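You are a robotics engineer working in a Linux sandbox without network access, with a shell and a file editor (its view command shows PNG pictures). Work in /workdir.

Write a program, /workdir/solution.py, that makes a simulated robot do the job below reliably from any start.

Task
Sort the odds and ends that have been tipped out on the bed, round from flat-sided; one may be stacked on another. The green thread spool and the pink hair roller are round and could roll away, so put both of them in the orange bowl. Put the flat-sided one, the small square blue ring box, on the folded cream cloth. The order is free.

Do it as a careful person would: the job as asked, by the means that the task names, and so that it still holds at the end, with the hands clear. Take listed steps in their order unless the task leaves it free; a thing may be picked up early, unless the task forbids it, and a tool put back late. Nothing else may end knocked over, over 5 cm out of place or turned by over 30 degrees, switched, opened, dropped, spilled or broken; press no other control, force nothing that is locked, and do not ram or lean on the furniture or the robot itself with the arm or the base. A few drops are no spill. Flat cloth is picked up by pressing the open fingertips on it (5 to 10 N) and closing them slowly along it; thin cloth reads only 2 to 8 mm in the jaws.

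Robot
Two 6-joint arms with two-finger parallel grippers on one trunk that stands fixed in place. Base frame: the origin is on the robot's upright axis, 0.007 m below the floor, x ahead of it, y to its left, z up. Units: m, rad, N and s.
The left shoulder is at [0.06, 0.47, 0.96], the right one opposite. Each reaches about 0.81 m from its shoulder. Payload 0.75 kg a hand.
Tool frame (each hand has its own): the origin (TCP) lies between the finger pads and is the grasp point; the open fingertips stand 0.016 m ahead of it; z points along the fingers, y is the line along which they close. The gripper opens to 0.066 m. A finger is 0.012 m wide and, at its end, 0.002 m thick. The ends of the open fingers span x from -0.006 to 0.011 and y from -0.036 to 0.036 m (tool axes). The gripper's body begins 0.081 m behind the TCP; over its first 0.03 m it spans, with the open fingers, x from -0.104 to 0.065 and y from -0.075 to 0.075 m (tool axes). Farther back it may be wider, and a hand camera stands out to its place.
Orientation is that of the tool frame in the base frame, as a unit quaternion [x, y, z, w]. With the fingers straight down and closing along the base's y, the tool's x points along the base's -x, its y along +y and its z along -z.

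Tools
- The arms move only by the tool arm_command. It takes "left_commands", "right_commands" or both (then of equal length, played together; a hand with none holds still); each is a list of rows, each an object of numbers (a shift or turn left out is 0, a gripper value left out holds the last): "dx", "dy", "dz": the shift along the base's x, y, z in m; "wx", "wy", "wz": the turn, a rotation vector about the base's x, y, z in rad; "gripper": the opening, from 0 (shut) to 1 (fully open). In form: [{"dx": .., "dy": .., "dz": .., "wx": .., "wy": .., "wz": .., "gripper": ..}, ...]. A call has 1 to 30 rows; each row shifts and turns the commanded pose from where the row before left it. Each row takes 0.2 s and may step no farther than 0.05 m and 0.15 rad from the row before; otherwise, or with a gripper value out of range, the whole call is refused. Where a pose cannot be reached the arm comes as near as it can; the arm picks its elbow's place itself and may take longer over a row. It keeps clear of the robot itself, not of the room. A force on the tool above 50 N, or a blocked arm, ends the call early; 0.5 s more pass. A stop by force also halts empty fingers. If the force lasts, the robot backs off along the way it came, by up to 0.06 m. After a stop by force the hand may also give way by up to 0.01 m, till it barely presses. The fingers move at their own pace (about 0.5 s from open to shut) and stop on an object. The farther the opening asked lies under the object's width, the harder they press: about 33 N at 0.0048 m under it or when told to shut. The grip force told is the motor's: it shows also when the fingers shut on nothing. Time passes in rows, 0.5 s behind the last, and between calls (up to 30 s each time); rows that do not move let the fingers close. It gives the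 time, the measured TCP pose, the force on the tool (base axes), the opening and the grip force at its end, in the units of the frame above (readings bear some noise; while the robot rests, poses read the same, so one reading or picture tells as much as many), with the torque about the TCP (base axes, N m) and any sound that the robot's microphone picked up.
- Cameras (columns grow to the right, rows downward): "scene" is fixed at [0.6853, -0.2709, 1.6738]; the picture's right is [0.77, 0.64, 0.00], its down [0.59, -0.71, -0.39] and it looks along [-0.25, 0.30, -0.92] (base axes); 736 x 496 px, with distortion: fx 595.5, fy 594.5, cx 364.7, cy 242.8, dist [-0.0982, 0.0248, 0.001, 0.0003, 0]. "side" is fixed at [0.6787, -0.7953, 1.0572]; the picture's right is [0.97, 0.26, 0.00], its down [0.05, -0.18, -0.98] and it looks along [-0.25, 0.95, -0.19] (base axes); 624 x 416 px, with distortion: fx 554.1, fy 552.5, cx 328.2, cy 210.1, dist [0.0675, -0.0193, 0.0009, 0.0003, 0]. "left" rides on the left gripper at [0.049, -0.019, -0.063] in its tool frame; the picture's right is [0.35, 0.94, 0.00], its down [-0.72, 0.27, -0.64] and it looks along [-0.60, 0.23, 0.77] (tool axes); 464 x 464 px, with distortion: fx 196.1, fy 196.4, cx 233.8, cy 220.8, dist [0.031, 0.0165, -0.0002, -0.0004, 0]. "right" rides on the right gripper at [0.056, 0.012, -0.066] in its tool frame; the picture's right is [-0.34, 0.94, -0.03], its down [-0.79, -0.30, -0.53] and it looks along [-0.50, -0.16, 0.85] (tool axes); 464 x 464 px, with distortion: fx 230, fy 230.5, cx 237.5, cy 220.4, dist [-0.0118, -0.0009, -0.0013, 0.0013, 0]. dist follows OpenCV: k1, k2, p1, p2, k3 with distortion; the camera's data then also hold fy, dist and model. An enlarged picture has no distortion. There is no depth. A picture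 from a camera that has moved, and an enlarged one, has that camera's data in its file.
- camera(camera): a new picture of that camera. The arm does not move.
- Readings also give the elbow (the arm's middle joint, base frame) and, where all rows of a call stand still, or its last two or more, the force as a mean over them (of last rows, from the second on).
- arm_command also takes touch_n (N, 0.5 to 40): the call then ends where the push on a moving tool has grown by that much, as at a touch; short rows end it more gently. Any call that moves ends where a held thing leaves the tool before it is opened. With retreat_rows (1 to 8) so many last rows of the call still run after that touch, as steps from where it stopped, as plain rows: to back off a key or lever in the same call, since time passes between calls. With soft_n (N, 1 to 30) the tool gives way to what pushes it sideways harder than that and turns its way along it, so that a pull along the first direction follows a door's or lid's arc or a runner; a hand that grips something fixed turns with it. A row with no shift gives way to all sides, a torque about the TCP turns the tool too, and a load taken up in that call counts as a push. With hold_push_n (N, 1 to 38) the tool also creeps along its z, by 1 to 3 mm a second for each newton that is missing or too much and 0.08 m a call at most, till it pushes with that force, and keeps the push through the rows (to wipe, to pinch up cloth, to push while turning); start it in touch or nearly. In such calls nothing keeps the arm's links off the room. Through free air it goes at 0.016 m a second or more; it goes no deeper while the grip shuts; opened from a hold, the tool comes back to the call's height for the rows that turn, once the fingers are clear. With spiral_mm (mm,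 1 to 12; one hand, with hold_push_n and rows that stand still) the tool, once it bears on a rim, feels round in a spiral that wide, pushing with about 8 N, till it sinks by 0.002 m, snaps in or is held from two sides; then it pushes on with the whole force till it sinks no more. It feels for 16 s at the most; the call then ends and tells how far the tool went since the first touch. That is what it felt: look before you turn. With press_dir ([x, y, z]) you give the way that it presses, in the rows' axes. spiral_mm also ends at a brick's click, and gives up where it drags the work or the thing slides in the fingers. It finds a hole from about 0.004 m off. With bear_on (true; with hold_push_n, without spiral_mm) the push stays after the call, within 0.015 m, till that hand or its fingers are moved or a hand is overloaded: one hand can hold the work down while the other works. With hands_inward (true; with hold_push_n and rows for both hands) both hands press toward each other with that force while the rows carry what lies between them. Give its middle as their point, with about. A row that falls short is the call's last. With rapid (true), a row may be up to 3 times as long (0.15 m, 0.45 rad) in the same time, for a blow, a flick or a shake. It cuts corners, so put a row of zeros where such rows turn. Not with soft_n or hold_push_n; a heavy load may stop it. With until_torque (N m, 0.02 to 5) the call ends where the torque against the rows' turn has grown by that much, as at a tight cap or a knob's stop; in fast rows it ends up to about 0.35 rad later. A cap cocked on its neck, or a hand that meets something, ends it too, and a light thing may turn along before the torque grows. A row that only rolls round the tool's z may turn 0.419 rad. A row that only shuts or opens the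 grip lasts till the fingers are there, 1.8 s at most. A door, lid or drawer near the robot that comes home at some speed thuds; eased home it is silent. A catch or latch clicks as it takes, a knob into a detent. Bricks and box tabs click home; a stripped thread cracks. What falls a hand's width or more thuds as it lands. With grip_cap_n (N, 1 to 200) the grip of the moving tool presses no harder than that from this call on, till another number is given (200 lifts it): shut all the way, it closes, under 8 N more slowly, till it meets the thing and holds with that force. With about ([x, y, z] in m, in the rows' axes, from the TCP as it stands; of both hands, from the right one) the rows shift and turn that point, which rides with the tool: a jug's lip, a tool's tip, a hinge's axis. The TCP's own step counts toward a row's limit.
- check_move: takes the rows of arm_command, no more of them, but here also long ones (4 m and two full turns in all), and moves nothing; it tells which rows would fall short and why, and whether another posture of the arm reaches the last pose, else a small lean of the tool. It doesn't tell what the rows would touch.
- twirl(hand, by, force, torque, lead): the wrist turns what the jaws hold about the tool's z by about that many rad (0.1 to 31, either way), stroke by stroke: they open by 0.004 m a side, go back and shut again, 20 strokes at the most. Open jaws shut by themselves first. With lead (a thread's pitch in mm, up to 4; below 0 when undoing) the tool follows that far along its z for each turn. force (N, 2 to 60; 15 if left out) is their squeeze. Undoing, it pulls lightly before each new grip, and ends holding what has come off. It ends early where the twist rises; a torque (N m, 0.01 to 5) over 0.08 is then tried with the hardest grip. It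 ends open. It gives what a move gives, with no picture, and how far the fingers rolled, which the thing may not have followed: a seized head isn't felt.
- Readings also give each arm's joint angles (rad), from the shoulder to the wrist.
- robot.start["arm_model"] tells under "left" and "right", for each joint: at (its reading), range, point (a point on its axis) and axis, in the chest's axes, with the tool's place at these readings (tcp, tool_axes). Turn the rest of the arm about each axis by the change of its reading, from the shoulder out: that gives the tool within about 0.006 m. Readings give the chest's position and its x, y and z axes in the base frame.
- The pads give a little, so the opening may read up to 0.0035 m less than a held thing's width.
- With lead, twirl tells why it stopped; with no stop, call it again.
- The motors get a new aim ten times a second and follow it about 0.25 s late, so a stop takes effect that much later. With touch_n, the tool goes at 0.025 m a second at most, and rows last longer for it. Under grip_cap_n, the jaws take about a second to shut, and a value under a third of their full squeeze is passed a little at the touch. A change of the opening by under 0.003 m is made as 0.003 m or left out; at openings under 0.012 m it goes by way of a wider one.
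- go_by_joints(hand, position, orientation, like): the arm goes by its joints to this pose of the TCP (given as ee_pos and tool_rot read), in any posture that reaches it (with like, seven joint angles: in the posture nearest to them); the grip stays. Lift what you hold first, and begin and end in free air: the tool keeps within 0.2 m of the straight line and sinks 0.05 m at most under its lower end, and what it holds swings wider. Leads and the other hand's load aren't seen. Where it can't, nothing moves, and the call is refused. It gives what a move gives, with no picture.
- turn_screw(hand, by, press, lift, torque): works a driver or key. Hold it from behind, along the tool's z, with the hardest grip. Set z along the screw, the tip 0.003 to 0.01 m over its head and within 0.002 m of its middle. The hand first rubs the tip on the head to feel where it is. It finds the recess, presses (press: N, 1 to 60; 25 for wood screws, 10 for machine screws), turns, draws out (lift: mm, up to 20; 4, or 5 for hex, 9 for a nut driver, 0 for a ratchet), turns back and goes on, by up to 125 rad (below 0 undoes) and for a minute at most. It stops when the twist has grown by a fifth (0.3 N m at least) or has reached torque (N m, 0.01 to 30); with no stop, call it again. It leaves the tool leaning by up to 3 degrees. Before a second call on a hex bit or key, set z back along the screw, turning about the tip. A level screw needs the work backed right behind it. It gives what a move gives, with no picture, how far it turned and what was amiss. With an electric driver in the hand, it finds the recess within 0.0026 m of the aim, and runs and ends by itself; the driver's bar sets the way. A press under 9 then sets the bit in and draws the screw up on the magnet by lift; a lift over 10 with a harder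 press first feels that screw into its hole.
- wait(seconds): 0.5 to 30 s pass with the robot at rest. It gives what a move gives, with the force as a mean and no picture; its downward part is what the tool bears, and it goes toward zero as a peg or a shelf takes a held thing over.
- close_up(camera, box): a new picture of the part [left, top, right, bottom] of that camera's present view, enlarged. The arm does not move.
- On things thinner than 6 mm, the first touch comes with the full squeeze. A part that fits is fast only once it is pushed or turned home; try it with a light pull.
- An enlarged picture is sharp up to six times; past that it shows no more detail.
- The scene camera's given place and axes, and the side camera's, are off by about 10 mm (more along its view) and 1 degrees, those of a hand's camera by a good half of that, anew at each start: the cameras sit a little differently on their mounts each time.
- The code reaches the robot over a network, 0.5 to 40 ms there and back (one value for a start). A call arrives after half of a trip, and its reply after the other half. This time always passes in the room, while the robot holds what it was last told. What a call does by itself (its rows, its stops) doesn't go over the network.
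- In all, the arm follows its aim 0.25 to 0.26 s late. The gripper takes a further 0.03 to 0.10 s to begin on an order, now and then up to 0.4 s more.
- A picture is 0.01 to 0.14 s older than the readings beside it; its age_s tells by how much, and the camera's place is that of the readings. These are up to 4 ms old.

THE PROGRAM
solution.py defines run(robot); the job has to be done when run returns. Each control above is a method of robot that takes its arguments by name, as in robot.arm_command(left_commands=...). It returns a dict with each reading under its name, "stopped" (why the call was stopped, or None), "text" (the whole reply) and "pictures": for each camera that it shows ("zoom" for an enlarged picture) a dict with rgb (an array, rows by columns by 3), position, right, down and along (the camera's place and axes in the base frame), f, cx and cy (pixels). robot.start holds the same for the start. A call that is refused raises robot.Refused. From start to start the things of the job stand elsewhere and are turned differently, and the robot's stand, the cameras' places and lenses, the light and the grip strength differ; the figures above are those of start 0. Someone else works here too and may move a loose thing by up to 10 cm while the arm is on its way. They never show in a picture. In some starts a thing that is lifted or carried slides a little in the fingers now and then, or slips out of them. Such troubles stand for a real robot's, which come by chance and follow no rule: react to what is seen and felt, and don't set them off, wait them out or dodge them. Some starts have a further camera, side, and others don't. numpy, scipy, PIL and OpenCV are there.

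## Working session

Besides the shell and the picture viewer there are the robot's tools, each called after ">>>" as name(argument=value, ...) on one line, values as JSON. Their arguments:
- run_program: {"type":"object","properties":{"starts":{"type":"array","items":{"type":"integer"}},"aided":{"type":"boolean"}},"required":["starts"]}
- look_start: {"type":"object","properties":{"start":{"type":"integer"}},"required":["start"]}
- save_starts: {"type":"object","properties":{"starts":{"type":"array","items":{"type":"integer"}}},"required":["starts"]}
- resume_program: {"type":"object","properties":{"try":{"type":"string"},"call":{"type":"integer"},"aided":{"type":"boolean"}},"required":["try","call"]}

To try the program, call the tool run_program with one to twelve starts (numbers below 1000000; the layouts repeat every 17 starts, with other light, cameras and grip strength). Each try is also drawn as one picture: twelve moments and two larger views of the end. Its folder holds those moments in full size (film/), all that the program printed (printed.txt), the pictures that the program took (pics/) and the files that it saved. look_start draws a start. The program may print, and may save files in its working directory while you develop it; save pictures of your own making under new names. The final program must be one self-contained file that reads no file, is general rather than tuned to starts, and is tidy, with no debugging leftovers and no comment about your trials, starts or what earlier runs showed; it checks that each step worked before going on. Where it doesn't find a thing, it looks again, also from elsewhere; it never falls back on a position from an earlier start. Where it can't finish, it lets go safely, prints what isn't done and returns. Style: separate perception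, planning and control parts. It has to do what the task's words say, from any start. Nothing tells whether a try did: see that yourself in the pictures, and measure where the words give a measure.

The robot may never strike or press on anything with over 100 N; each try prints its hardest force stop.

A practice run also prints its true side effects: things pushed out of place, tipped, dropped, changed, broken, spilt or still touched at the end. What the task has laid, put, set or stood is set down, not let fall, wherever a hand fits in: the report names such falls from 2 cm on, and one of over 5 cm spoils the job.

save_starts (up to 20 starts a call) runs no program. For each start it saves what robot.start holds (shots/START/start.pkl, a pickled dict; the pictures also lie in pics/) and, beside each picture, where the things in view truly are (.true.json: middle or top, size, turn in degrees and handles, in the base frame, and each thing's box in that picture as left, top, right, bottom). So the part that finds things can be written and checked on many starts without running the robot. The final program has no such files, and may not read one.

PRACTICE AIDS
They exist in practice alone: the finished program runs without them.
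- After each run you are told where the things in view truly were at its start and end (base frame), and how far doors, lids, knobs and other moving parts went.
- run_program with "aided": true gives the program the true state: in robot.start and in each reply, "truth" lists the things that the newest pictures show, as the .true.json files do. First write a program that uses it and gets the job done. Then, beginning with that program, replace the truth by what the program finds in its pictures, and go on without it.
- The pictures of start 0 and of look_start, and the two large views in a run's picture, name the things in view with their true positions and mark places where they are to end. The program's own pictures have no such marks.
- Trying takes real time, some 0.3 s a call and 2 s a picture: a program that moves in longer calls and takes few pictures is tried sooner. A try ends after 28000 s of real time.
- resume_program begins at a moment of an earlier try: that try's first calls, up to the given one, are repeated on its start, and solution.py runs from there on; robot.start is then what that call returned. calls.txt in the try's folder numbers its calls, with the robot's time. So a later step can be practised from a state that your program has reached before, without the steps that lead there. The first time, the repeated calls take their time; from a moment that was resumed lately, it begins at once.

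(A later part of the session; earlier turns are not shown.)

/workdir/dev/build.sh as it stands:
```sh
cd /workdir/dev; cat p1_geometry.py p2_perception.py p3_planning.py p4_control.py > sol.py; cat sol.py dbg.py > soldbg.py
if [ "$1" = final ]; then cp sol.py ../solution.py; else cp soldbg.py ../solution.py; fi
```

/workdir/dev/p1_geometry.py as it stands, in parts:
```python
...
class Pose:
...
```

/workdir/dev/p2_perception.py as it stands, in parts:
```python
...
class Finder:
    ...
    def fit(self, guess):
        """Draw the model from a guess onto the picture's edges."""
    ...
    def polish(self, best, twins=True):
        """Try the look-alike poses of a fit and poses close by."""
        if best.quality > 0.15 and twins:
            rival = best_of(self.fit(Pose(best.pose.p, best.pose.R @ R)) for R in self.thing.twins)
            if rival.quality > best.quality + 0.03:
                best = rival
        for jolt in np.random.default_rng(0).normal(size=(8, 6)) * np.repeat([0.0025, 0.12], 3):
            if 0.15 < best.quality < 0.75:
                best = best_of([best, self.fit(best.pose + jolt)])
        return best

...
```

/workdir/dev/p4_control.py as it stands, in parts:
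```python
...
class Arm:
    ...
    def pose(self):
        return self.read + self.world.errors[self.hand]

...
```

```bash
cd /workdir/dev; cat p4_control.py dbg.py t4.py sheet.py z.py
```

```text
# ======================================================================================
# Control
# ======================================================================================

FAST, CARRY, SLOW = 0.032, 0.022, 0.008  # mean metres a row
GRIP_FORCE = 25
ATTEMPTS = 8                             # for each thing


class Setback(Exception):
    """A step has not worked; the job goes on from a new look at the bed."""


class Arm:
    """Moves one arm to true poses, making up for its joints' friction and for its reading's error."""

    FRICTION = np.array([0.003, 0.018, 0.008, 0.0, 0.003, 0.0])  # rad by which each joint trails

    def __init__(self, robot, world, hand):
        self.robot, self.world, self.hand = robot, world, hand
        self.model = ArmModel(robot.start, hand)
        self.plan = Planner(world, hand, self.model)
        self.load = self.grip = None
        self._take_reading(robot.start)
        self._restart()

    def _take_reading(self, reply):
        self.read = Pose(np.array(reply[f"{self.hand}_ee_pos"]),
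                         Rotation.from_quat(reply[f"{self.hand}_tool_rot"]).as_matrix())
        self.opening = reply[f"{self.hand}_opening"]

    def _restart(self):
        self.aim, self.trim, self.heading = self.read, np.zeros(6), np.zeros(6)

    @property
    def pose(self):
        return self.read + self.world.errors[self.hand]

    def solids(self):
        """The arm's bodies, as they hide the bed from the scene camera."""
        upper, fore, _ = self.model.links(self.model.angles(self.read.p, self.read.R))
        link = Solid.around(corners([-0.04, 0.04], [-0.04, 0.04], [-0.03, self.model.fore + 0.03]))
        wrist = Solid.around(corners([-0.035, 0.035], [-0.035, 0.035], [-0.09, -self.model.hand]))
        return [link.at(upper), link.at(fore)] + [s.at(self.pose) for s in [wrist] + hand_solids(self.opening)]

    def _send(self, rows, **options):
        for first in range(0, len(rows), 30):
            reply = self.robot.arm_command(**{f"{self.hand}_commands": rows[first:first + 30]}, **options)
            self._take_reading(reply)
            if reply["stopped"]:
                self._restart()
                raise Setback(reply["stopped"])

    def move(self, goal, pace=FAST, learn=True, **options):
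        """Go straight to a pose, easing in and out. Returns by how much the tool fell short."""
        goal = goal + -self.world.errors[self.hand]
        first, last = (self.model.angles(pose.p, pose.R) for pose in (self.read, goal))
        count = int(max(length(goal.p - self.read.p), 0.3 * length((goal - self.read)[3:]),
                        0.25 * np.abs(last - first)[3:].max()) / pace) + 1
        rows, anchor = [], first
        for share in (1 - np.cos(np.linspace(0, np.pi, count + 1)[1:])) / 2:
            R = self.model.links(first + share * (last - first))[2].R
            angles = self.model.angles(self.read.p + share * (goal.p - self.read.p), R)
            moving = np.abs(angles - anchor) > 0.002
            self.heading = np.where(moving, np.sign(angles - anchor), self.heading)
            anchor = np.where(moving, angles, anchor)
            aim = self.model.links(angles + self.FRICTION * self.heading)[2] + self.trim
            step, self.aim = aim - self.aim, aim
            pieces = int(max(length(step[:3]) / 0.049, length(step[3:]) / 0.145)) + 1
            rows += [dict(zip(("dx", "dy", "dz", "wx", "wy", "wz"), (step / pieces).tolist()))] * pieces
        self._send(rows, **options)
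        short = goal - self.read
        if learn:
            self.trim += 0.8 * np.clip(short, -np.repeat([0.012, 0.05], 3), np.repeat([0.012, 0.05], 3))
        return short[:3]

    def settle(self, goal, pace=SLOW, within=0.002, **options):
        """Move, and mend what the soft joints leave over."""
        for _ in range(4):
            short = self.move(goal, pace, **options)
            if length(short) < within:
                break
        return short

    def rise(self, height, pace=FAST):
        if self.pose.p[2] < height - 0.01:
            self.move(self.pose.shifted(UP * (height - self.pose.p[2])), pace)

    def travel(self, goal, height, pace=FAST):
        """Go to a pose without coming below `height` on the way across."""
        self.rise(height, pace)
        if goal.p[2] < height - 0.01:
            self.move(goal.shifted(UP * (height - goal.p[2])), pace)
        self.move(goal, pace)

    def set_opening(self, opening, steps=1):
        widths = np.linspace(min(self.opening, FULL_OPENING), opening, steps + 1)[1:]
        self._send([{"gripper": float(np.clip(w / FULL_OPENING, 0, 1))} for w in widths], grip_cap_n=GRIP_FORCE)

    def holds(self, thing):
        return thing.grip[0] < self.opening < thing.grip[1]


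class Job:
    """Brings each thing to its home, one transfer at a time, and checks the outcome."""

    def __init__(self, robot):
        self.world = world = World()
        self.arms = {hand: Arm(robot, world, hand) for hand in HANDS}
        self.eyes = Eyes(robot, world, self.arms)
        self.homes = {world.spool: world.bowl, world.roller: world.bowl, world.box: world.cloth}
        self.attempts = dict.fromkeys(self.homes, 0)
        self.calibrated = set()
        self.inspected = {}
        self.refused = robot.Refused

    def run(self):
        """Returns the things that are not where they belong."""
        for arm in self.arms.values():
            self.eyes.calibrate(arm)
        while True:
            for arm in self.arms.values():
                self.attempt(self.park, arm)
            self.eyes.survey()
            astray = [thing for thing, home in self.homes.items() if not self.world.is_home(thing, home)]
            ready = [thing for thing in astray if self.attempts[thing] < ATTEMPTS and not self.is_covered(thing)]
            if not ready:
                return astray
            self.attempts[ready[0]] += 1
            self.attempt(self.transfer, ready[0])

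    def attempt(self, step, subject):
        try:
            step(subject)
        except (Setback, self.refused) as setback:
            print(f"Looking again: {setback}")

    def is_covered(self, thing):
        return thing.found and any(
            length((other.pose.p - thing.pose.p)[:2]) < 0.6 * thing.size[0]
            and other.pose.p[2] > thing.pose.p[2] + 0.025
            for other in self.world.others(thing) if other in self.homes)

    def safe_height(self, arm):
        """The height of the TCP at which the fingers and their load pass over everything."""
        tops = [thing.surface()[:, 2].max() for thing in self.world.things
                if thing.pose is not None and thing is not arm.load]
        hanging = 0.03
        if arm.load:
            hanging = max(0.02, -((arm.grip @ arm.load.skin) @ arm.pose.R[2]).min())
        return max(tops, default=-np.inf) + hanging + 0.025

    def park(self, arm):
        """Take the hand, empty, out of the other arm's way and out of the scene camera's view."""
        if arm.load:
            self.unload(arm)
        place = arm.model.shoulder + [0.25, 0.0, 0.09]
        if length(arm.pose.p - place) > 0.05:
            arm.travel(Pose(place, arm.model.facing(place)), self.safe_height(arm) + 0.05)
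        if arm.opening < FULL_OPENING - 0.003:
            arm.set_opening(FULL_OPENING)

    def unload(self, arm):
        """After a setback: put what is still held down on the nearest free place."""
        thing = arm.load
        if arm.holds(thing):
            points = arm.pose.p + np.vstack([ring(radius, count=8) for radius in (0.001, 0.06, 0.13)])
            points[:, 2] = [self.world.level(point) for point in points]
            costs = room_costs(self.world, thing, points) + 10 * length(points - thing.pose.p)
            self.put(arm, None, lambda: Site(points, costs, UP))
        arm.load = None

    def calibrate(self, arm, point):
        """Find the hand camera's mount, with the bright bed behind the fingers."""
        outward = (point - arm.model.shoulder) * [1, 1, 0]
        place = arm.model.shoulder + unit(outward) * min(length(outward) - 0.05, 0.48)
        place[2] = point[2] + 0.2
        for yaw in (0.0, 0.5, -0.5):
            if arm.hand not in self.calibrated:
                arm.travel(Pose(place, turn(UP * yaw) @ arm.model.facing(place)), self.safe_height(arm))
                if self.eyes.calibrate(arm):
                    self.calibrated.add(arm.hand)
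        self.calibrated.add(arm.hand)

    def search(self, thing):
        """Look for a thing that the scene camera does not show from over the bed, with both hands."""
        world = self.world
        for arm in self.arms.values():
            shoulder = arm.model.shoulder
            level = shoulder[2] - 0.2 if world.level() is None else world.level()
            places = [other.pose.p for other in (thing, world.bowl) if other.pose is not None]
            places += [np.array([x, share * shoulder[1], level]) for x, share in
                       ((0.4, 0.2), (0.6, 0.2), (0.6, 0.8), (0.4, 0.8))]
            for place in places:
                if length((place - shoulder)[:2]) < 0.75:
                    self.calibrate(arm, place)
                    arm.travel(arm.plan.viewpoint(place, 0.22), self.safe_height(arm))
                    if thing in self.eyes.glance(arm, [thing]):
                        break
            self.park(arm)
            if thing.found:
                return
        self.attempts = {key: count + 2 * (thing in (key, self.homes[key])) for key, count in self.attempts.items()}
        raise Setback(f"the {thing.name} is not to be seen")

    def choose(self, thing):
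        """The arm for a thing, and where it takes it: home, or to where the other arm can go on."""
        world, home = self.world, self.homes[thing]
        ways = []
        for arm, other in zip(self.arms.values(), reversed(self.arms.values())):
            ways.append((arm, home, lambda: home_site(world, thing, home), 0.0))
            to_home, to_thing = (length((t.pose.p - other.model.shoulder)[:2]) for t in (home, thing))
            if world.bowl.found and world.cloth.found and to_thing > max(0.62, to_home):
                ways.append((arm, None, lambda other=other: relay_site(world, thing, other.model), 5.0))
        costs = [arm.plan.transfer(thing, site()).cost + detour for arm, _, site, detour in ways]
        if min(costs) == np.inf:
            raise Setback(f"no hand can take the {thing.name} to the {home.name}")
        return ways[np.argmin(costs)][:3]

    def transfer(self, thing):
        for needed in (self.homes[thing], thing):
            if not needed.found:
                self.search(needed)
        if self.world.is_home(thing, self.homes[thing]):
            return
        arm, home, site = self.choose(thing)
        self.calibrate(arm, thing.pose.p)
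        if home:
            self.inspect(arm, home)
        self.pick(arm, thing, site)
        self.put(arm, home, site)

    def inspect(self, arm, home):
        """Measure a home from close by while the hand is still empty."""
        if length(self.inspected.get((arm, home), np.inf) - home.pose.p) > 0.01:
            for distance in (0.2, 0.11):
                top = home.pose.p + UP * home.size[1] / 2
                arm.travel(arm.plan.viewpoint(top, distance), self.safe_height(arm))
                self.look_at(arm, home)
            self.inspected[arm, home] = home.pose.p

    def look_at(self, arm, thing):
        if not any(thing in self.eyes.glance(arm, [thing]) for _ in range(2)):
            raise Setback(f"the {thing.name} is not where it was")

    def pick(self, arm, thing, site):
        """Close in on a thing in stages, looking and planning anew at each, then take and lift it."""
        def replan(kept):
            option = arm.plan.transfer(thing, site(), kept)
            if option.pose is None:
                raise Setback(f"the {arm.hand} hand has no way to take the {thing.name}")
            return option.pose

        grasp, stage = replan(None), 0
        for _ in range(12):
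            hover = grasp.shifted(HOVER * way_up(grasp))
            if stage == 0:
                arm.travel(hover.shifted(-0.09 * hover.R[:, 2]), self.safe_height(arm))
            elif stage == 1:
                arm.settle(hover, 1.5 * SLOW, within=0.004)
            else:
                arm.settle(grasp)
            before = thing.pose
            self.look_at(arm, thing)
            if stage == 2:
                off = (grasp.p + thing.pose.p - before.p - arm.pose.p) @ arm.pose.R
                if (np.abs(off) < [0.004, 0.003, 0.005]).all():
                    break
                grasp = grasp.shifted(thing.pose.p - before.p)
                if length(off) > 0.012:
                    arm.move(arm.pose.shifted(HOVER * way_up(arm.pose)), SLOW)
                    grasp, stage = replan(None), 0
                continue
            planned, grasp = grasp, replan(grasp)
            change = grasp - planned
            if length(change[:3]) > 0.03 or length(change[3:]) > 0.5:
                stage = 0
            elif stage == 0 or length(change[:3]) < 0.005 and length(change[3:]) < 0.1:
                stage += 1
        else:
            raise Setback(f"the hand does not come round the {thing.name}")
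        grip = seated(thing, arm.pose)
        arm.set_opening(0.0)
        if not arm.holds(thing):
            arm.set_opening(FULL_OPENING)
            raise Setback(f"the fingers have missed the {thing.name}")
        arm.load, arm.grip, thing.found = thing, grip, False
        arm.move(arm.pose.shifted(0.03 * UP), SLOW)

    def put(self, arm, home, site):
        """Carry the load over its site, lower it in stages till it touches, and let go."""
        thing = arm.load

        def replan(kept):
            if not arm.holds(thing):
                raise Setback(f"the {thing.name} has slipped out")
            self.eyes.glance(arm, [home])
            option = arm.plan.placement(thing, arm.grip, site(), kept)
            if option.pose is None:
                raise Setback(f"the {arm.hand} hand has no way to set the {thing.name} down")
            return option.pose

        place, stage = replan(None), 0
        for _ in range(8):
            if stage == 0:
                height = self.safe_height(arm)
                arm.travel(place.shifted(UP * (height - place.p[2])), height, CARRY)
            else:
                arm.settle(place.shifted(UP * 0.02), 1.5 * SLOW, within=0.004)
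            planned, place = place, replan(place)
            change = place - planned
            if length(change[:3]) > 0.015 or length(change[3:]) > 0.3:
                stage = 0
            elif stage == 0:
                stage = 1
            else:
                break
        else:
            raise Setback(f"the place for the {thing.name} does not stay put")
        self.touch_down(arm, place)
        self.world.relocate(thing, arm.pose @ arm.grip)
        arm.load = None
        arm.set_opening(release_opening(thing), steps=3)
        arm.move(arm.pose.shifted(HOVER * way_up(arm.pose)), SLOW)
        self.eyes.glance(arm, [thing])

    def touch_down(self, arm, place):
        """Lower the load till the soft arm stays behind its command."""
        arm.move(place.shifted(UP * 0.008), SLOW / 2)
        for depth in np.arange(0.0, 0.026, 0.005):
            if -arm.move(place.shifted(-UP * depth), SLOW / 2, learn=False)[2] > 0.004:
                return


def run(robot):
    job = Job(robot)
    astray = job.run()
    for thing in astray:
        print(f"Not done: the {thing.name} is not seen in its place ({job.homes[thing].name}).")
    if not astray:
        print("Done: the spool and the roller are in the bowl, the ring box is on the cloth.")


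# ---- development harness (not part of the final program) ----
import pickle as _pk, time as _tm, traceback as _tb
np.set_printoptions(precision=1, suppress=True, linewidth=200)
_S = dict(log=[], truth={}, n=0, t=0.0, fits=[])
_NAMES = {'bowl': 'drip bowl', 'cloth': 'polishing cloth'}
class _Rec:
    def __init__(s, r):
        s.r, s.start, s.Refused = r, r.start, r.Refused; s.keep('start', {}, r.start)
    def keep(s, name, kw, rep):
        for t in rep.get('truth') or []: _S['truth'][t['name']] = t
        slim = dict(rep); slim['pictures'] = {k: dict(v, rgb=cv2.imencode('.png', np.asarray(v['rgb']))[1]) for k, v in rep.get('pictures', {}).items()}
        _S['log'].append((name, kw, slim)); _S['n'] = len(_S['log']) - 1; _S['t'] = rep.get('time', _S['t']); _S['last'] = rep if 'time' in rep else _S.get('last')
        for v in rep.get('pictures', {}).values(): v['n'] = _S['n']
    def __getattr__(s, name):
        def call(**kw):
            rep = getattr(s.r, name)(**kw); s.keep(name, kw, rep)
            for line in rep['text'].split('\n'):
                if 'sound' in line or 'heard' in line or 'short' in line: _say('   !!', line)
            return rep
        return call
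def _say(*a): print(f"[{_S['n']:3d} {_S['t']:5.1f}]", *a)
def _wrap(cls, name, after=None, before=None):
    f = getattr(cls, name)
    def g(*a, **k):
        if before: before(*a, **k)
        t = _tm.process_time(); r = f(*a, **k); _S['dt'] = _tm.process_time() - t
        if after: after(r, *a, **k)
        return r
    setattr(cls, name, g)
def _true(thing):
    t = _S['truth'].get(_NAMES.get(thing.name, thing.name))
    return None if t is None else np.array(t['centre']) + (thing.pose.R[:, 2] * .0076 if thing.name == 'ring box' else 0)
def _abs(r, w, thing, pic, s):
    t = _true(thing); _S['fits'].append((pic.n, thing.name, s.quality, pic.project(_S['pts'])))
    _say(f"   see {pic.source:5s} {thing.name[-6:]:6s} q{s.quality:.2f} p", thing.pose.p * 1000, 'z', (thing.pose.R[:, 2] * 100).round().astype(int), f"s{thing.scale:.3f}", '' if t is None else f"err {(thing.pose.p - t) * 1000}", 'MOVED' * _S.pop('moved', 0))
_wrap(Picture, '__init__', lambda r, s, d, *a, **k: setattr(s, 'n', d.get('n')))
_wrap(World, 'absorb', _abs, lambda w, thing, pic, s: _S.update(moved=0, pts=Finder(pic, thing, [], None).contour(s.pose)[0]))
_wrap(World, 'relocate', lambda *a, **k: _S.update(moved=1))
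_wrap(Finder, 'polish', lambda r, f, *a, **k: _S.setdefault('q', []).append(round(float(r.quality), 2)) or _S.update(ls=r))
_wrap(Eyes, '_seek', lambda r, e, thing, *a, **k: (not r and _S['q']) and _say('   MISS', thing.name, _S['q']), lambda *a, **k: _S.update(q=[]))
def _grip(r, e, arm, pic):
    s = _S['ls']
    if s.pose is not None: _S['fits'].append((pic.n, 'held', s.quality, pic.project(Finder(pic, arm.load, [], None).contour(s.pose)[0])))
    _say('   grip', r, f"q{s.quality:.2f}", arm.grip.p * 1000, arm.grip.R[:, 2] * 100, 'was', _S['g'].p * 1000, _S['g'].R[:, 2] * 100)
_wrap(Eyes, '_see_grip', _grip, lambda e, arm, pic: _S.update(g=arm.grip))
_wrap(Eyes, 'glance', lambda r, e, arm, *a, **k: _say('  glance', arm.hand, e.world.errors[arm.hand] * np.repeat([1000, 57.3], 3), f"cpu {_S['dt']:.1f}"))
_wrap(Eyes, 'survey', lambda r, e, *a, **k: _say('SURVEY', e.world.errors['scene'] * np.repeat([1000, 57.3], 3), f"cpu {_S['dt']:.1f}"))
_wrap(Eyes, 'calibrate', lambda r, e, arm: _say('  cal', arm.hand, r, [(round(float(q), 2), m.p * 1000) for q, m in e.mount_fits[arm.hand]]))
_wrap(Arm, 'move', lambda r, arm, goal, *a, **k: _say('  move', arm.hand, goal.p * 1000, 'short', r * 1000, 'F', _S['last'][arm.hand + '_ft_force'], 'trim', arm.trim[:3] * 1000, 'open', arm.opening))
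_wrap(Arm, 'set_opening', lambda r, arm, o, *a, **k: _say('  jaws', o, arm.opening, _S['last'][arm.hand + '_finger_force']))
def _tr(r, pl, thing, *a, **k):
    _say('  plan', pl.hand, thing.name, round(float(r.cost), 1), '' if r.pose is None else f"tilt {np.degrees(np.arccos(-r.pose.R[2, 2])):.0f} q {np.degrees(pl.model.angles(r.pose.p, r.pose.R)).round()}", f"cpu {_S['dt']:.1f}")
_wrap(Planner, 'transfer', _tr)
for _n in ('pick', 'put', 'search', 'unload', 'inspect'):
    _wrap(Job, _n, None, lambda j, *a, _n=_n, **k: _say(_n.upper(), *[getattr(x, 'name', getattr(x, 'hand', '')) for x in a]))
_wrap(Job, 'touch_down', None, lambda j, arm, place, *a: _say('TOUCH', f"tilt {np.degrees(np.arccos(-place.R[2, 2])):.0f} axis", (place @ arm.grip).R[:, 2] * 100))
_run = run
def run(robot):
    try: _run(_Rec(robot))
    except Exception: _tb.print_exc(); print(_tb.format_exc())
    finally: _pk.dump((_S['log'], _S['fits']), open('log.pkl', 'wb'))
    print('\n' * 3 + ' ' * 2500)
# survey + planning on the saved start pictures (close-ups faked by cropping)
import sys
from sheet import *
import soldbg as S
class Fake:
    Refused=RuntimeError
    def __init__(s,d): s.start=d
    def camera(s,camera): return {'pictures':{camera:s.start['pictures'][camera]}}
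    def close_up(s,camera,box):
        p=s.start['pictures'][camera];k=3;im=cv2.resize(p['rgb'][box[1]:box[3],box[0]:box[2]],None,fx=k,fy=k,interpolation=cv2.INTER_CUBIC)
        return {'pictures':{'zoom':dict(p,rgb=im,f=p['f']*k,fy=p['fy']*k,cx=(p['cx']-box[0]+.5)*k-.5,cy=(p['cy']-box[1]+.5)*k-.5)}}
if __name__=='__main__':
  for s in map(int,sys.argv[1:]):
    print('==',s);S._S['truth']=truth(s);j=S.Job(Fake(load(s)));j.eyes.survey()
    for t in j.homes:
        if t.found and j.homes[t].found:
            try:a,h,_=j.choose(t);print(t.name,a.hand,h and h.name)
            except S.Setback as e:print(e)
        t.found=False
import pickle,json,os,sys,numpy as np,cv2
def load(s):
    return pickle.load(open(f'/workdir/shots/{s}/start.pkl','rb'))
def truth(s):
    out={}
    for c in ('left','right','side','scene'):
        f=f'/workdir/shots/{s}/pics/000_{c}.true.json'
        if os.path.exists(f):
            for t in json.load(open(f))['things']: out[t['name']]=t
    return out
def starts():
    return [s for s in sorted(map(int,os.listdir('/workdir/shots'))) if os.path.exists(f'/workdir/shots/{s}/start.pkl')]
def grid(ims,n,name):
    h=max(i.shape[0] for i in ims); w=max(i.shape[1] for i in ims)
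    R=(len(ims)+n-1)//n
    G=np.zeros((R*h,n*w,3),np.uint8)
    for k,i in enumerate(ims): G[(k//n)*h:(k//n)*h+i.shape[0],(k%n)*w:(k%n)*w+i.shape[1]]=i
    cv2.imwrite('/workdir/view/'+name,G[:,:,::-1])
if __name__=='__main__':
    S=starts()
    ims=[];cr=[]
    for s in S:
        d=load(s);t=truth(s);im=d['pictures']['scene']['rgb'].copy()
        p=d['pictures']['scene']
        print(s,p['position'],p['along'],p['f'],im.shape,list(d['pictures']),[ (d['pictures'][c]['f'],d['pictures'][c]['rgb'].shape) for c in('left','right')],d['left_ee_pos'],d['right_ee_pos'])
        b=t['thread spool']['box'];b2=t['hair roller']['box'];cx=(b[0]+b[2]+b2[0]+b2[2])//4;cy=(b[1]+b[3]+b2[1]+b2[3])//4
        c=cv2.resize(im[cy-60:cy+60,cx-60:cx+60],None,fx=2.7,fy=2.7,interpolation=cv2.INTER_CUBIC)
        cv2.putText(c,str(s),(5,20),0,.7,(255,255,0),2);cr.append(c)
        im=cv2.resize(im,None,fx=.6,fy=.6,interpolation=cv2.INTER_AREA);cv2.putText(im,str(s),(5,20),0,.7,(255,255,0),2);ims.append(im)
    grid(ims[:16],4,'scenes.png');grid(cr,5,'crops.png')
from sheet import *
from kin import *
def proj(p,X):
    Rc=np.array([p['right'],p['down'],p['along']])
    return cv2.projectPoints((np.atleast_2d(X)-p['position'])@Rc.T,np.zeros(3),np.zeros(3),np.array([[p['f'],0,p['cx']],[0,p.get('fy',p['f']),p['cy']],[0,0,1]]),p.get('dist',np.zeros(5)))[0][:,0]
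def crop(im,u,k,size=380):
    M=np.array([[size/2/k,0,size/2-u[0]*size/2/k],[0,size/2/k,size/2-u[1]*size/2/k]])
    return cv2.warpAffine(im,M,(size,size),flags=cv2.INTER_CUBIC)
if __name__=='__main__':
    ims=[]
    for s in (9,3,29):
        L=dict(pickle.load(open(f'../runs/004_start{s}/log.pkl','rb')))
        T={t['name']:np.array(t['centre']) for t in L['scene']['truth']}
        r=L['view right thread spool 0.075'];ims.append(cv2.resize(r['pictures']['right']['rgb'],(380,380)))
        r=L['view right hair roller 0.085'];p=r['pictures']['right'];ims.append(crop(p['rgb'],proj(p,T['hair roller'])[0],80))
        r=L['view left thread spool 0.075'];p=r['pictures']['left'];ims.append(crop(p['rgb'],proj(p,T['thread spool']-[0,0,.02])[0],100))
        r=L['view left polishing cloth 0.24'];p=r['pictures']['left'];ims.append(crop(p['rgb'],proj(p,np.array(r['reading']['left_ee_pos']))[0],150))
    grid(ims,4,'a.png')
```

View /workdir/start0/pics/000_scene.png

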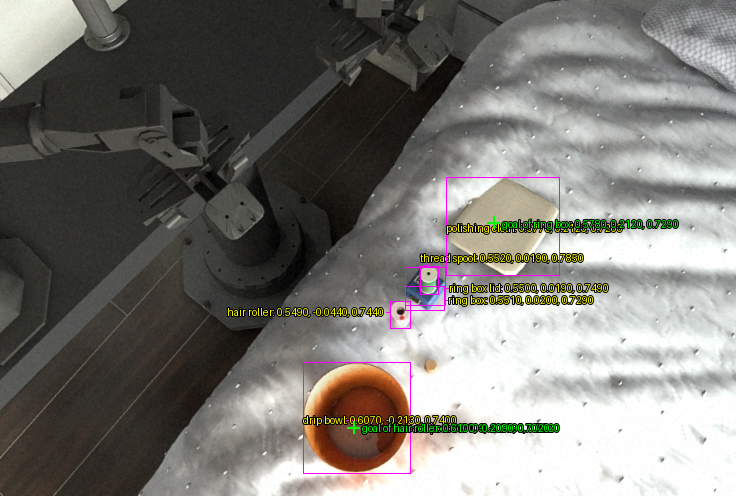

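```bash
cd /workdir/dev; python - <<'E'
import re
s=open('p2_perception.py').read()
old=s[s.index("        if best.quality > 0.15 and twins:"):s.index("        for jolt in np.random")]
new='''        def merit(sighting):
            upright = sighting.pose is not None and sighting.pose.R[2, 2] > 0.7
            return sighting.quality + 0.08 * upright + 0.03 * (sighting is best)

        if best.quality > 0.15 and twins:
            best = max([best] + [self.fit(Pose(best.pose.p, best.pose.R @ R)) for R in self.thing.twins], key=merit)
'''
s=s.replace(old,new)
open('p2_perception.py','w').write(s)
E
sh build.sh; nproc; time python t4.py 0 29 44 2>&1 | cut -c1-200
```

```text
2
== 0
[  0   0.0]    see scene bowl   q0.79 p [ 617.5 -196.5  731.6] z [-20  -6  98] s1.000 err [10.5 16.5 -8.4] MOVED
[  0   0.0]    see scene  spool q0.74 p [561.5  35.  780. ] z [ -8  -3 100] s1.000 err [ 9.5 16.  -5. ] MOVED
[  0   0.0]    see scene ng box q0.72 p [558.7  38.7 724. ] z [ -3  -3 100] s1.000 err [  8.   18.9 -12.6] MOVED
[  0   0.0]    see scene cloth  q0.70 p [591.2 217.2 737.5] z [-27 -11  96] s1.000 err [14.2  5.2 17.5] MOVED
[  0   0.0]    see scene roller q0.67 p [547.2 -12.1 701.2] z [ 15 -24  96] s1.000 err [ -1.8  31.9 -42.8] MOVED
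[  0   0.0]    see scene cork   q0.56 p [644.9 -53.5 701.1] z [ -4  -8 100] s1.000  MOVED
[  0   0.0] SURVEY [ 0.  0.  0.  0. -0. -0.] cpu 2.6
[  0   0.0]   plan right thread spool 5.3 tilt 40 q [45. 75. 33.  0. 32. -4.] cpu 1.0
[  0   0.0]   plan left thread spool inf  cpu 0.2
[  0   0.0]   plan left thread spool 30.2 tilt 35 q [-42.  65.  50.   7.  30.  -4.] cpu 0.4
thread spool right bowl
[  0   0.0]   plan right hair roller 14.6 tilt 34 q [ 38.  80.  36.  28.  38. -21.] cpu 0.6
[  0   0.0]   plan left hair roller inf  cpu 0.0
[  0   0.0]   plan left hair roller inf  cpu 0.0
hair roller right bowl
[  0   0.0]   plan right ring box inf  cpu 0.0
[  0   0.0]   plan right ring box inf  cpu 0.0
[  0   0.0]   plan left ring box 4.5 tilt 35 q [ -34.   77.   41.  -36.   39. -105.] cpu 0.2
ring box left cloth
== 29
[  0   0.0]    see scene bowl   q0.86 p [ 489.7 -309.8  717. ] z [-9 -7 99] s1.000 err [ -8.3  11.2 -11. ] MOVED
[  0   0.0]    see scene  spool q0.88 p [456.  -71.5 769. ] z [29  4 96] s1.000 err [-15.   12.5  -4. ] MOVED
[  0   0.0]    see scene ng box q0.79 p [459.2 -70.1 700.5] z [  10   -1 -100] s1.000 err [-13.6  12.9  -9.9] MOVED
[  0   0.0]    see scene cloth  q0.70 p [523.8 112.1 734.2] z [ -7  -2 100] s1.000 err [ 2.8  8.1 25.2] MOVED
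[  0   0.0]    see scene roller q0.68 p [ 508.3 -210.6  699.2] z [-56  82  -6] s1.000 err [-5.7 13.4 -5.8] MOVED
[  0   0.0]    see scene cork   q0.63 p [ 545.3 -281.7  704. ] z [-24  95  20] s1.000 err [ -24.7 -120.7   -1. ] MOVED
[  0   0.0] SURVEY [-0. -0. -0.  0.  0. -0.] cpu 2.2
[  0   0.0]   plan right thread spool 1.5 tilt 12 q [  50.   69.   38.  -12.   76. -109.] cpu 3.3
[  0   0.0]   plan left thread spool inf  cpu 0.2
thread spool right bowl
[  0   0.0]   plan right hair roller 15.4 tilt 35 q [ 43.  74.  52. -36.  70. 115.] cpu 2.9
[  0   0.0]   plan left hair roller inf  cpu 0.0
hair roller right bowl
[  0   0.0]   plan right ring box 24.6 tilt 45 q [ 58.  69.  70. -71.  42. -61.] cpu 0.5
[  0   0.0]   plan right ring box 26.8 tilt 45 q [ 58.  69.  70. -71.  42. -61.] cpu 0.4
[  0   0.0]   plan left ring box 52.7 tilt 46 q [-47.  79.  46. -61.  27.  96.] cpu 0.2
ring box right cloth
== 44
[  0   0.0]    see scene bowl   q0.82 p [625.1 -68.1 750.4] z [ -2 -13  99] s1.000 err [19.1 -4.1 15.4] MOVED
[  0   0.0]    see scene  spool q0.85 p [449.3  87.7 786. ] z [24 -7 97] s1.000 err [12.3 -4.3  6. ] MOVED
[  0   0.0]    see scene ng box q0.64 p [455.3  87.4 730.9] z [ -2  -4 100] s1.000 err [18.5 -5.4 -1.7] MOVED
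[  0   0.0]    see scene cloth  q0.73 p [381.1 250.1 753.8] z [-13 -15  98] s1.000 err [ 33.1 -14.9  37.8] MOVED
[  0   0.0]    MISS hair roller [0.33, 0.18, 0.14]
[  0   0.0]    see scene cork   q0.63 p [594.   83.4 710.2] z [ -2  -2 100] s1.000 err [20.  -5.6 -1.8] MOVED
[  0   0.0] SURVEY [-0.  0. -0.  0.  0.  0.] cpu 2.9
[  0   0.0]   plan right thread spool 19.7 tilt 27 q [54. 75. 26.  5. 51. 16.] cpu 2.6
[  0   0.0]   plan left thread spool inf  cpu 0.5
thread spool right bowl
[  0   0.0]   plan right ring box inf  cpu 0.1
[  0   0.0]   plan left ring box 0.2 tilt 2 q [-45.  69.  48.   2.  63.   6.] cpu 0.1
ring box left cloth
real	0m21.852s
user	0m21.685s
sys	0m0.212s
```

>>> run_program(starts=[0,2,29,44], aided=true)

```text
start 0: the program ran to its end; ended at 510 s after 377 calls; force stops 0; side effects: none; picture: runs/005_start0/film.png
truly, at the start (base frame, m): thread spool middle [0.552, 0.019, 0.785], turned 6.0 degrees; drip bowl middle [0.607, -0.213, 0.74], turned 4.0 degrees; hair roller middle [0.549, -0.044, 0.744], turned -41.0 degrees; ring box middle [0.551, 0.02, 0.729], turned 3.0 degrees; polishing cloth middle [0.577, 0.212, 0.72], turned 3.0 degrees; ring box lid middle [0.55, 0.019, 0.749], turned to -0.0 degrees (shut 0.0, open 100.0)
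truly, at the end (base frame, m): thread spool middle [0.58, -0.243, 0.721], turned -39.0 degrees; drip bowl middle [0.607, -0.212, 0.74], turned 4.0 degrees; hair roller middle [0.638, -0.214, 0.73], turned -102.0 degrees; ring box middle [0.57, 0.211, 0.737], turned 31.0 degrees; polishing cloth middle [0.569, 0.213, 0.719], turned 5.0 degrees
truly, parts that move: ring box lid turns from 0 (shut) to 100 (open) degrees: -0 at the start, -0 to -0 on the way, -0 at the end

start 2: the program ran to its end; ended at 157 s after 117 calls; force stops 0; side effects: none; picture: runs/005_start2/film.png
truly, at the start (base frame, m): thread spool middle [0.418, -0.138, 0.787], turned -4.0 degrees; drip bowl middle [0.423, -0.368, 0.742], turned -13.0 degrees; hair roller middle [0.468, -0.198, 0.747], turned 106.0 degrees; ring box middle [0.419, -0.138, 0.732], turned -7.0 degrees; polishing cloth middle [0.478, 0.047, 0.723], turned -7.0 degrees; ring box lid middle [0.418, -0.138, 0.752], turned to -0.0 degrees (shut 0.0, open 100.0); cork middle [0.509, -0.253, 0.718], turned -44.0 degrees
truly, at the end (base frame, m): thread spool middle [0.391, -0.39, 0.724], turned -16.0 degrees; drip bowl middle [0.424, -0.368, 0.742], turned -13.0 degrees; hair roller middle [0.433, -0.353, 0.733], turned 136.0 degrees; ring box middle [0.47, 0.042, 0.74], turned -35.0 degrees; polishing cloth middle [0.476, 0.049, 0.722], turned -6.0 degrees
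truly, parts that move: ring box lid turns from 0 (shut) to 100 (open) degrees: -0 at the start, -0 to -0 on the way, -0 at the end

start 29: the program ran to its end; ended at 653 s after 397 calls; force stops 7, the hardest at 50 N; side effects: none; picture: runs/005_start29/film.png
truly, at the start (base frame, m): thread spool middle [0.471, -0.084, 0.773], turned -2.0 degrees; drip bowl middle [0.498, -0.321, 0.728], turned -3.0 degrees; hair roller middle [0.514, -0.224, 0.705], turned 33.0 degrees; ring box middle [0.472, -0.083, 0.718], turned -4.0 degrees; polishing cloth middle [0.521, 0.104, 0.709], turned -4.0 degrees; ring box lid middle [0.47, -0.083, 0.738], turned to -0.0 degrees (shut 0.0, open 100.0); cork middle [0.57, -0.161, 0.705], turned -17.0 degrees
truly, at the end (base frame, m): thread spool middle [0.476, -0.348, 0.711], turned -96.0 degrees; drip bowl middle [0.511, -0.333, 0.729], turned -2.0 degrees; hair roller middle [0.531, -0.196, 0.707], turned 116.0 degrees; ring box middle [0.519, 0.103, 0.726], turned -135.0 degrees; polishing cloth middle [0.517, 0.109, 0.708], turned -2.0 degrees
truly, parts that move: ring box lid turns from 0 (shut) to 100 (open) degrees: -0 at the start, -0 to -0 on the way, -0 at the end

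start 44: the program ran to its end; ended at 629 s after 483 calls; force stops 0; side effects: ring box tipped; ring box was dropped, not set down; picture: runs/005_start44/film.png
truly, at the start (base frame, m): thread spool middle [0.437, 0.092, 0.78], turned 41.0 degrees; drip bowl middle [0.606, -0.064, 0.735], turned 32.0 degrees; hair roller middle [0.47, 0.003, 0.736], turned 163.0 degrees; ring box middle [0.437, 0.093, 0.725], turned 39.0 degrees; polishing cloth middle [0.348, 0.265, 0.716], turned 39.0 degrees; ring box lid middle [0.436, 0.092, 0.745], turned to -0.0 degrees (shut 0.0, open 100.0); cork middle [0.574, 0.089, 0.712], turned 80.0 degrees
truly, at the end (base frame, m): thread spool middle [0.591, -0.103, 0.72], turned 21.0 degrees; drip bowl middle [0.605, -0.068, 0.735], turned 32.0 degrees; hair roller middle [0.616, -0.059, 0.725], turned -130.0 degrees; ring box middle [0.577, -0.727, 0.03], turned -169.0 degrees; polishing cloth middle [0.348, 0.265, 0.716], turned 39.0 degrees
truly, parts that move: ring box lid turns from 0 (shut) to 100 (open) degrees: -0 at the start, -0 to -0 on the way, 0 at the end
```

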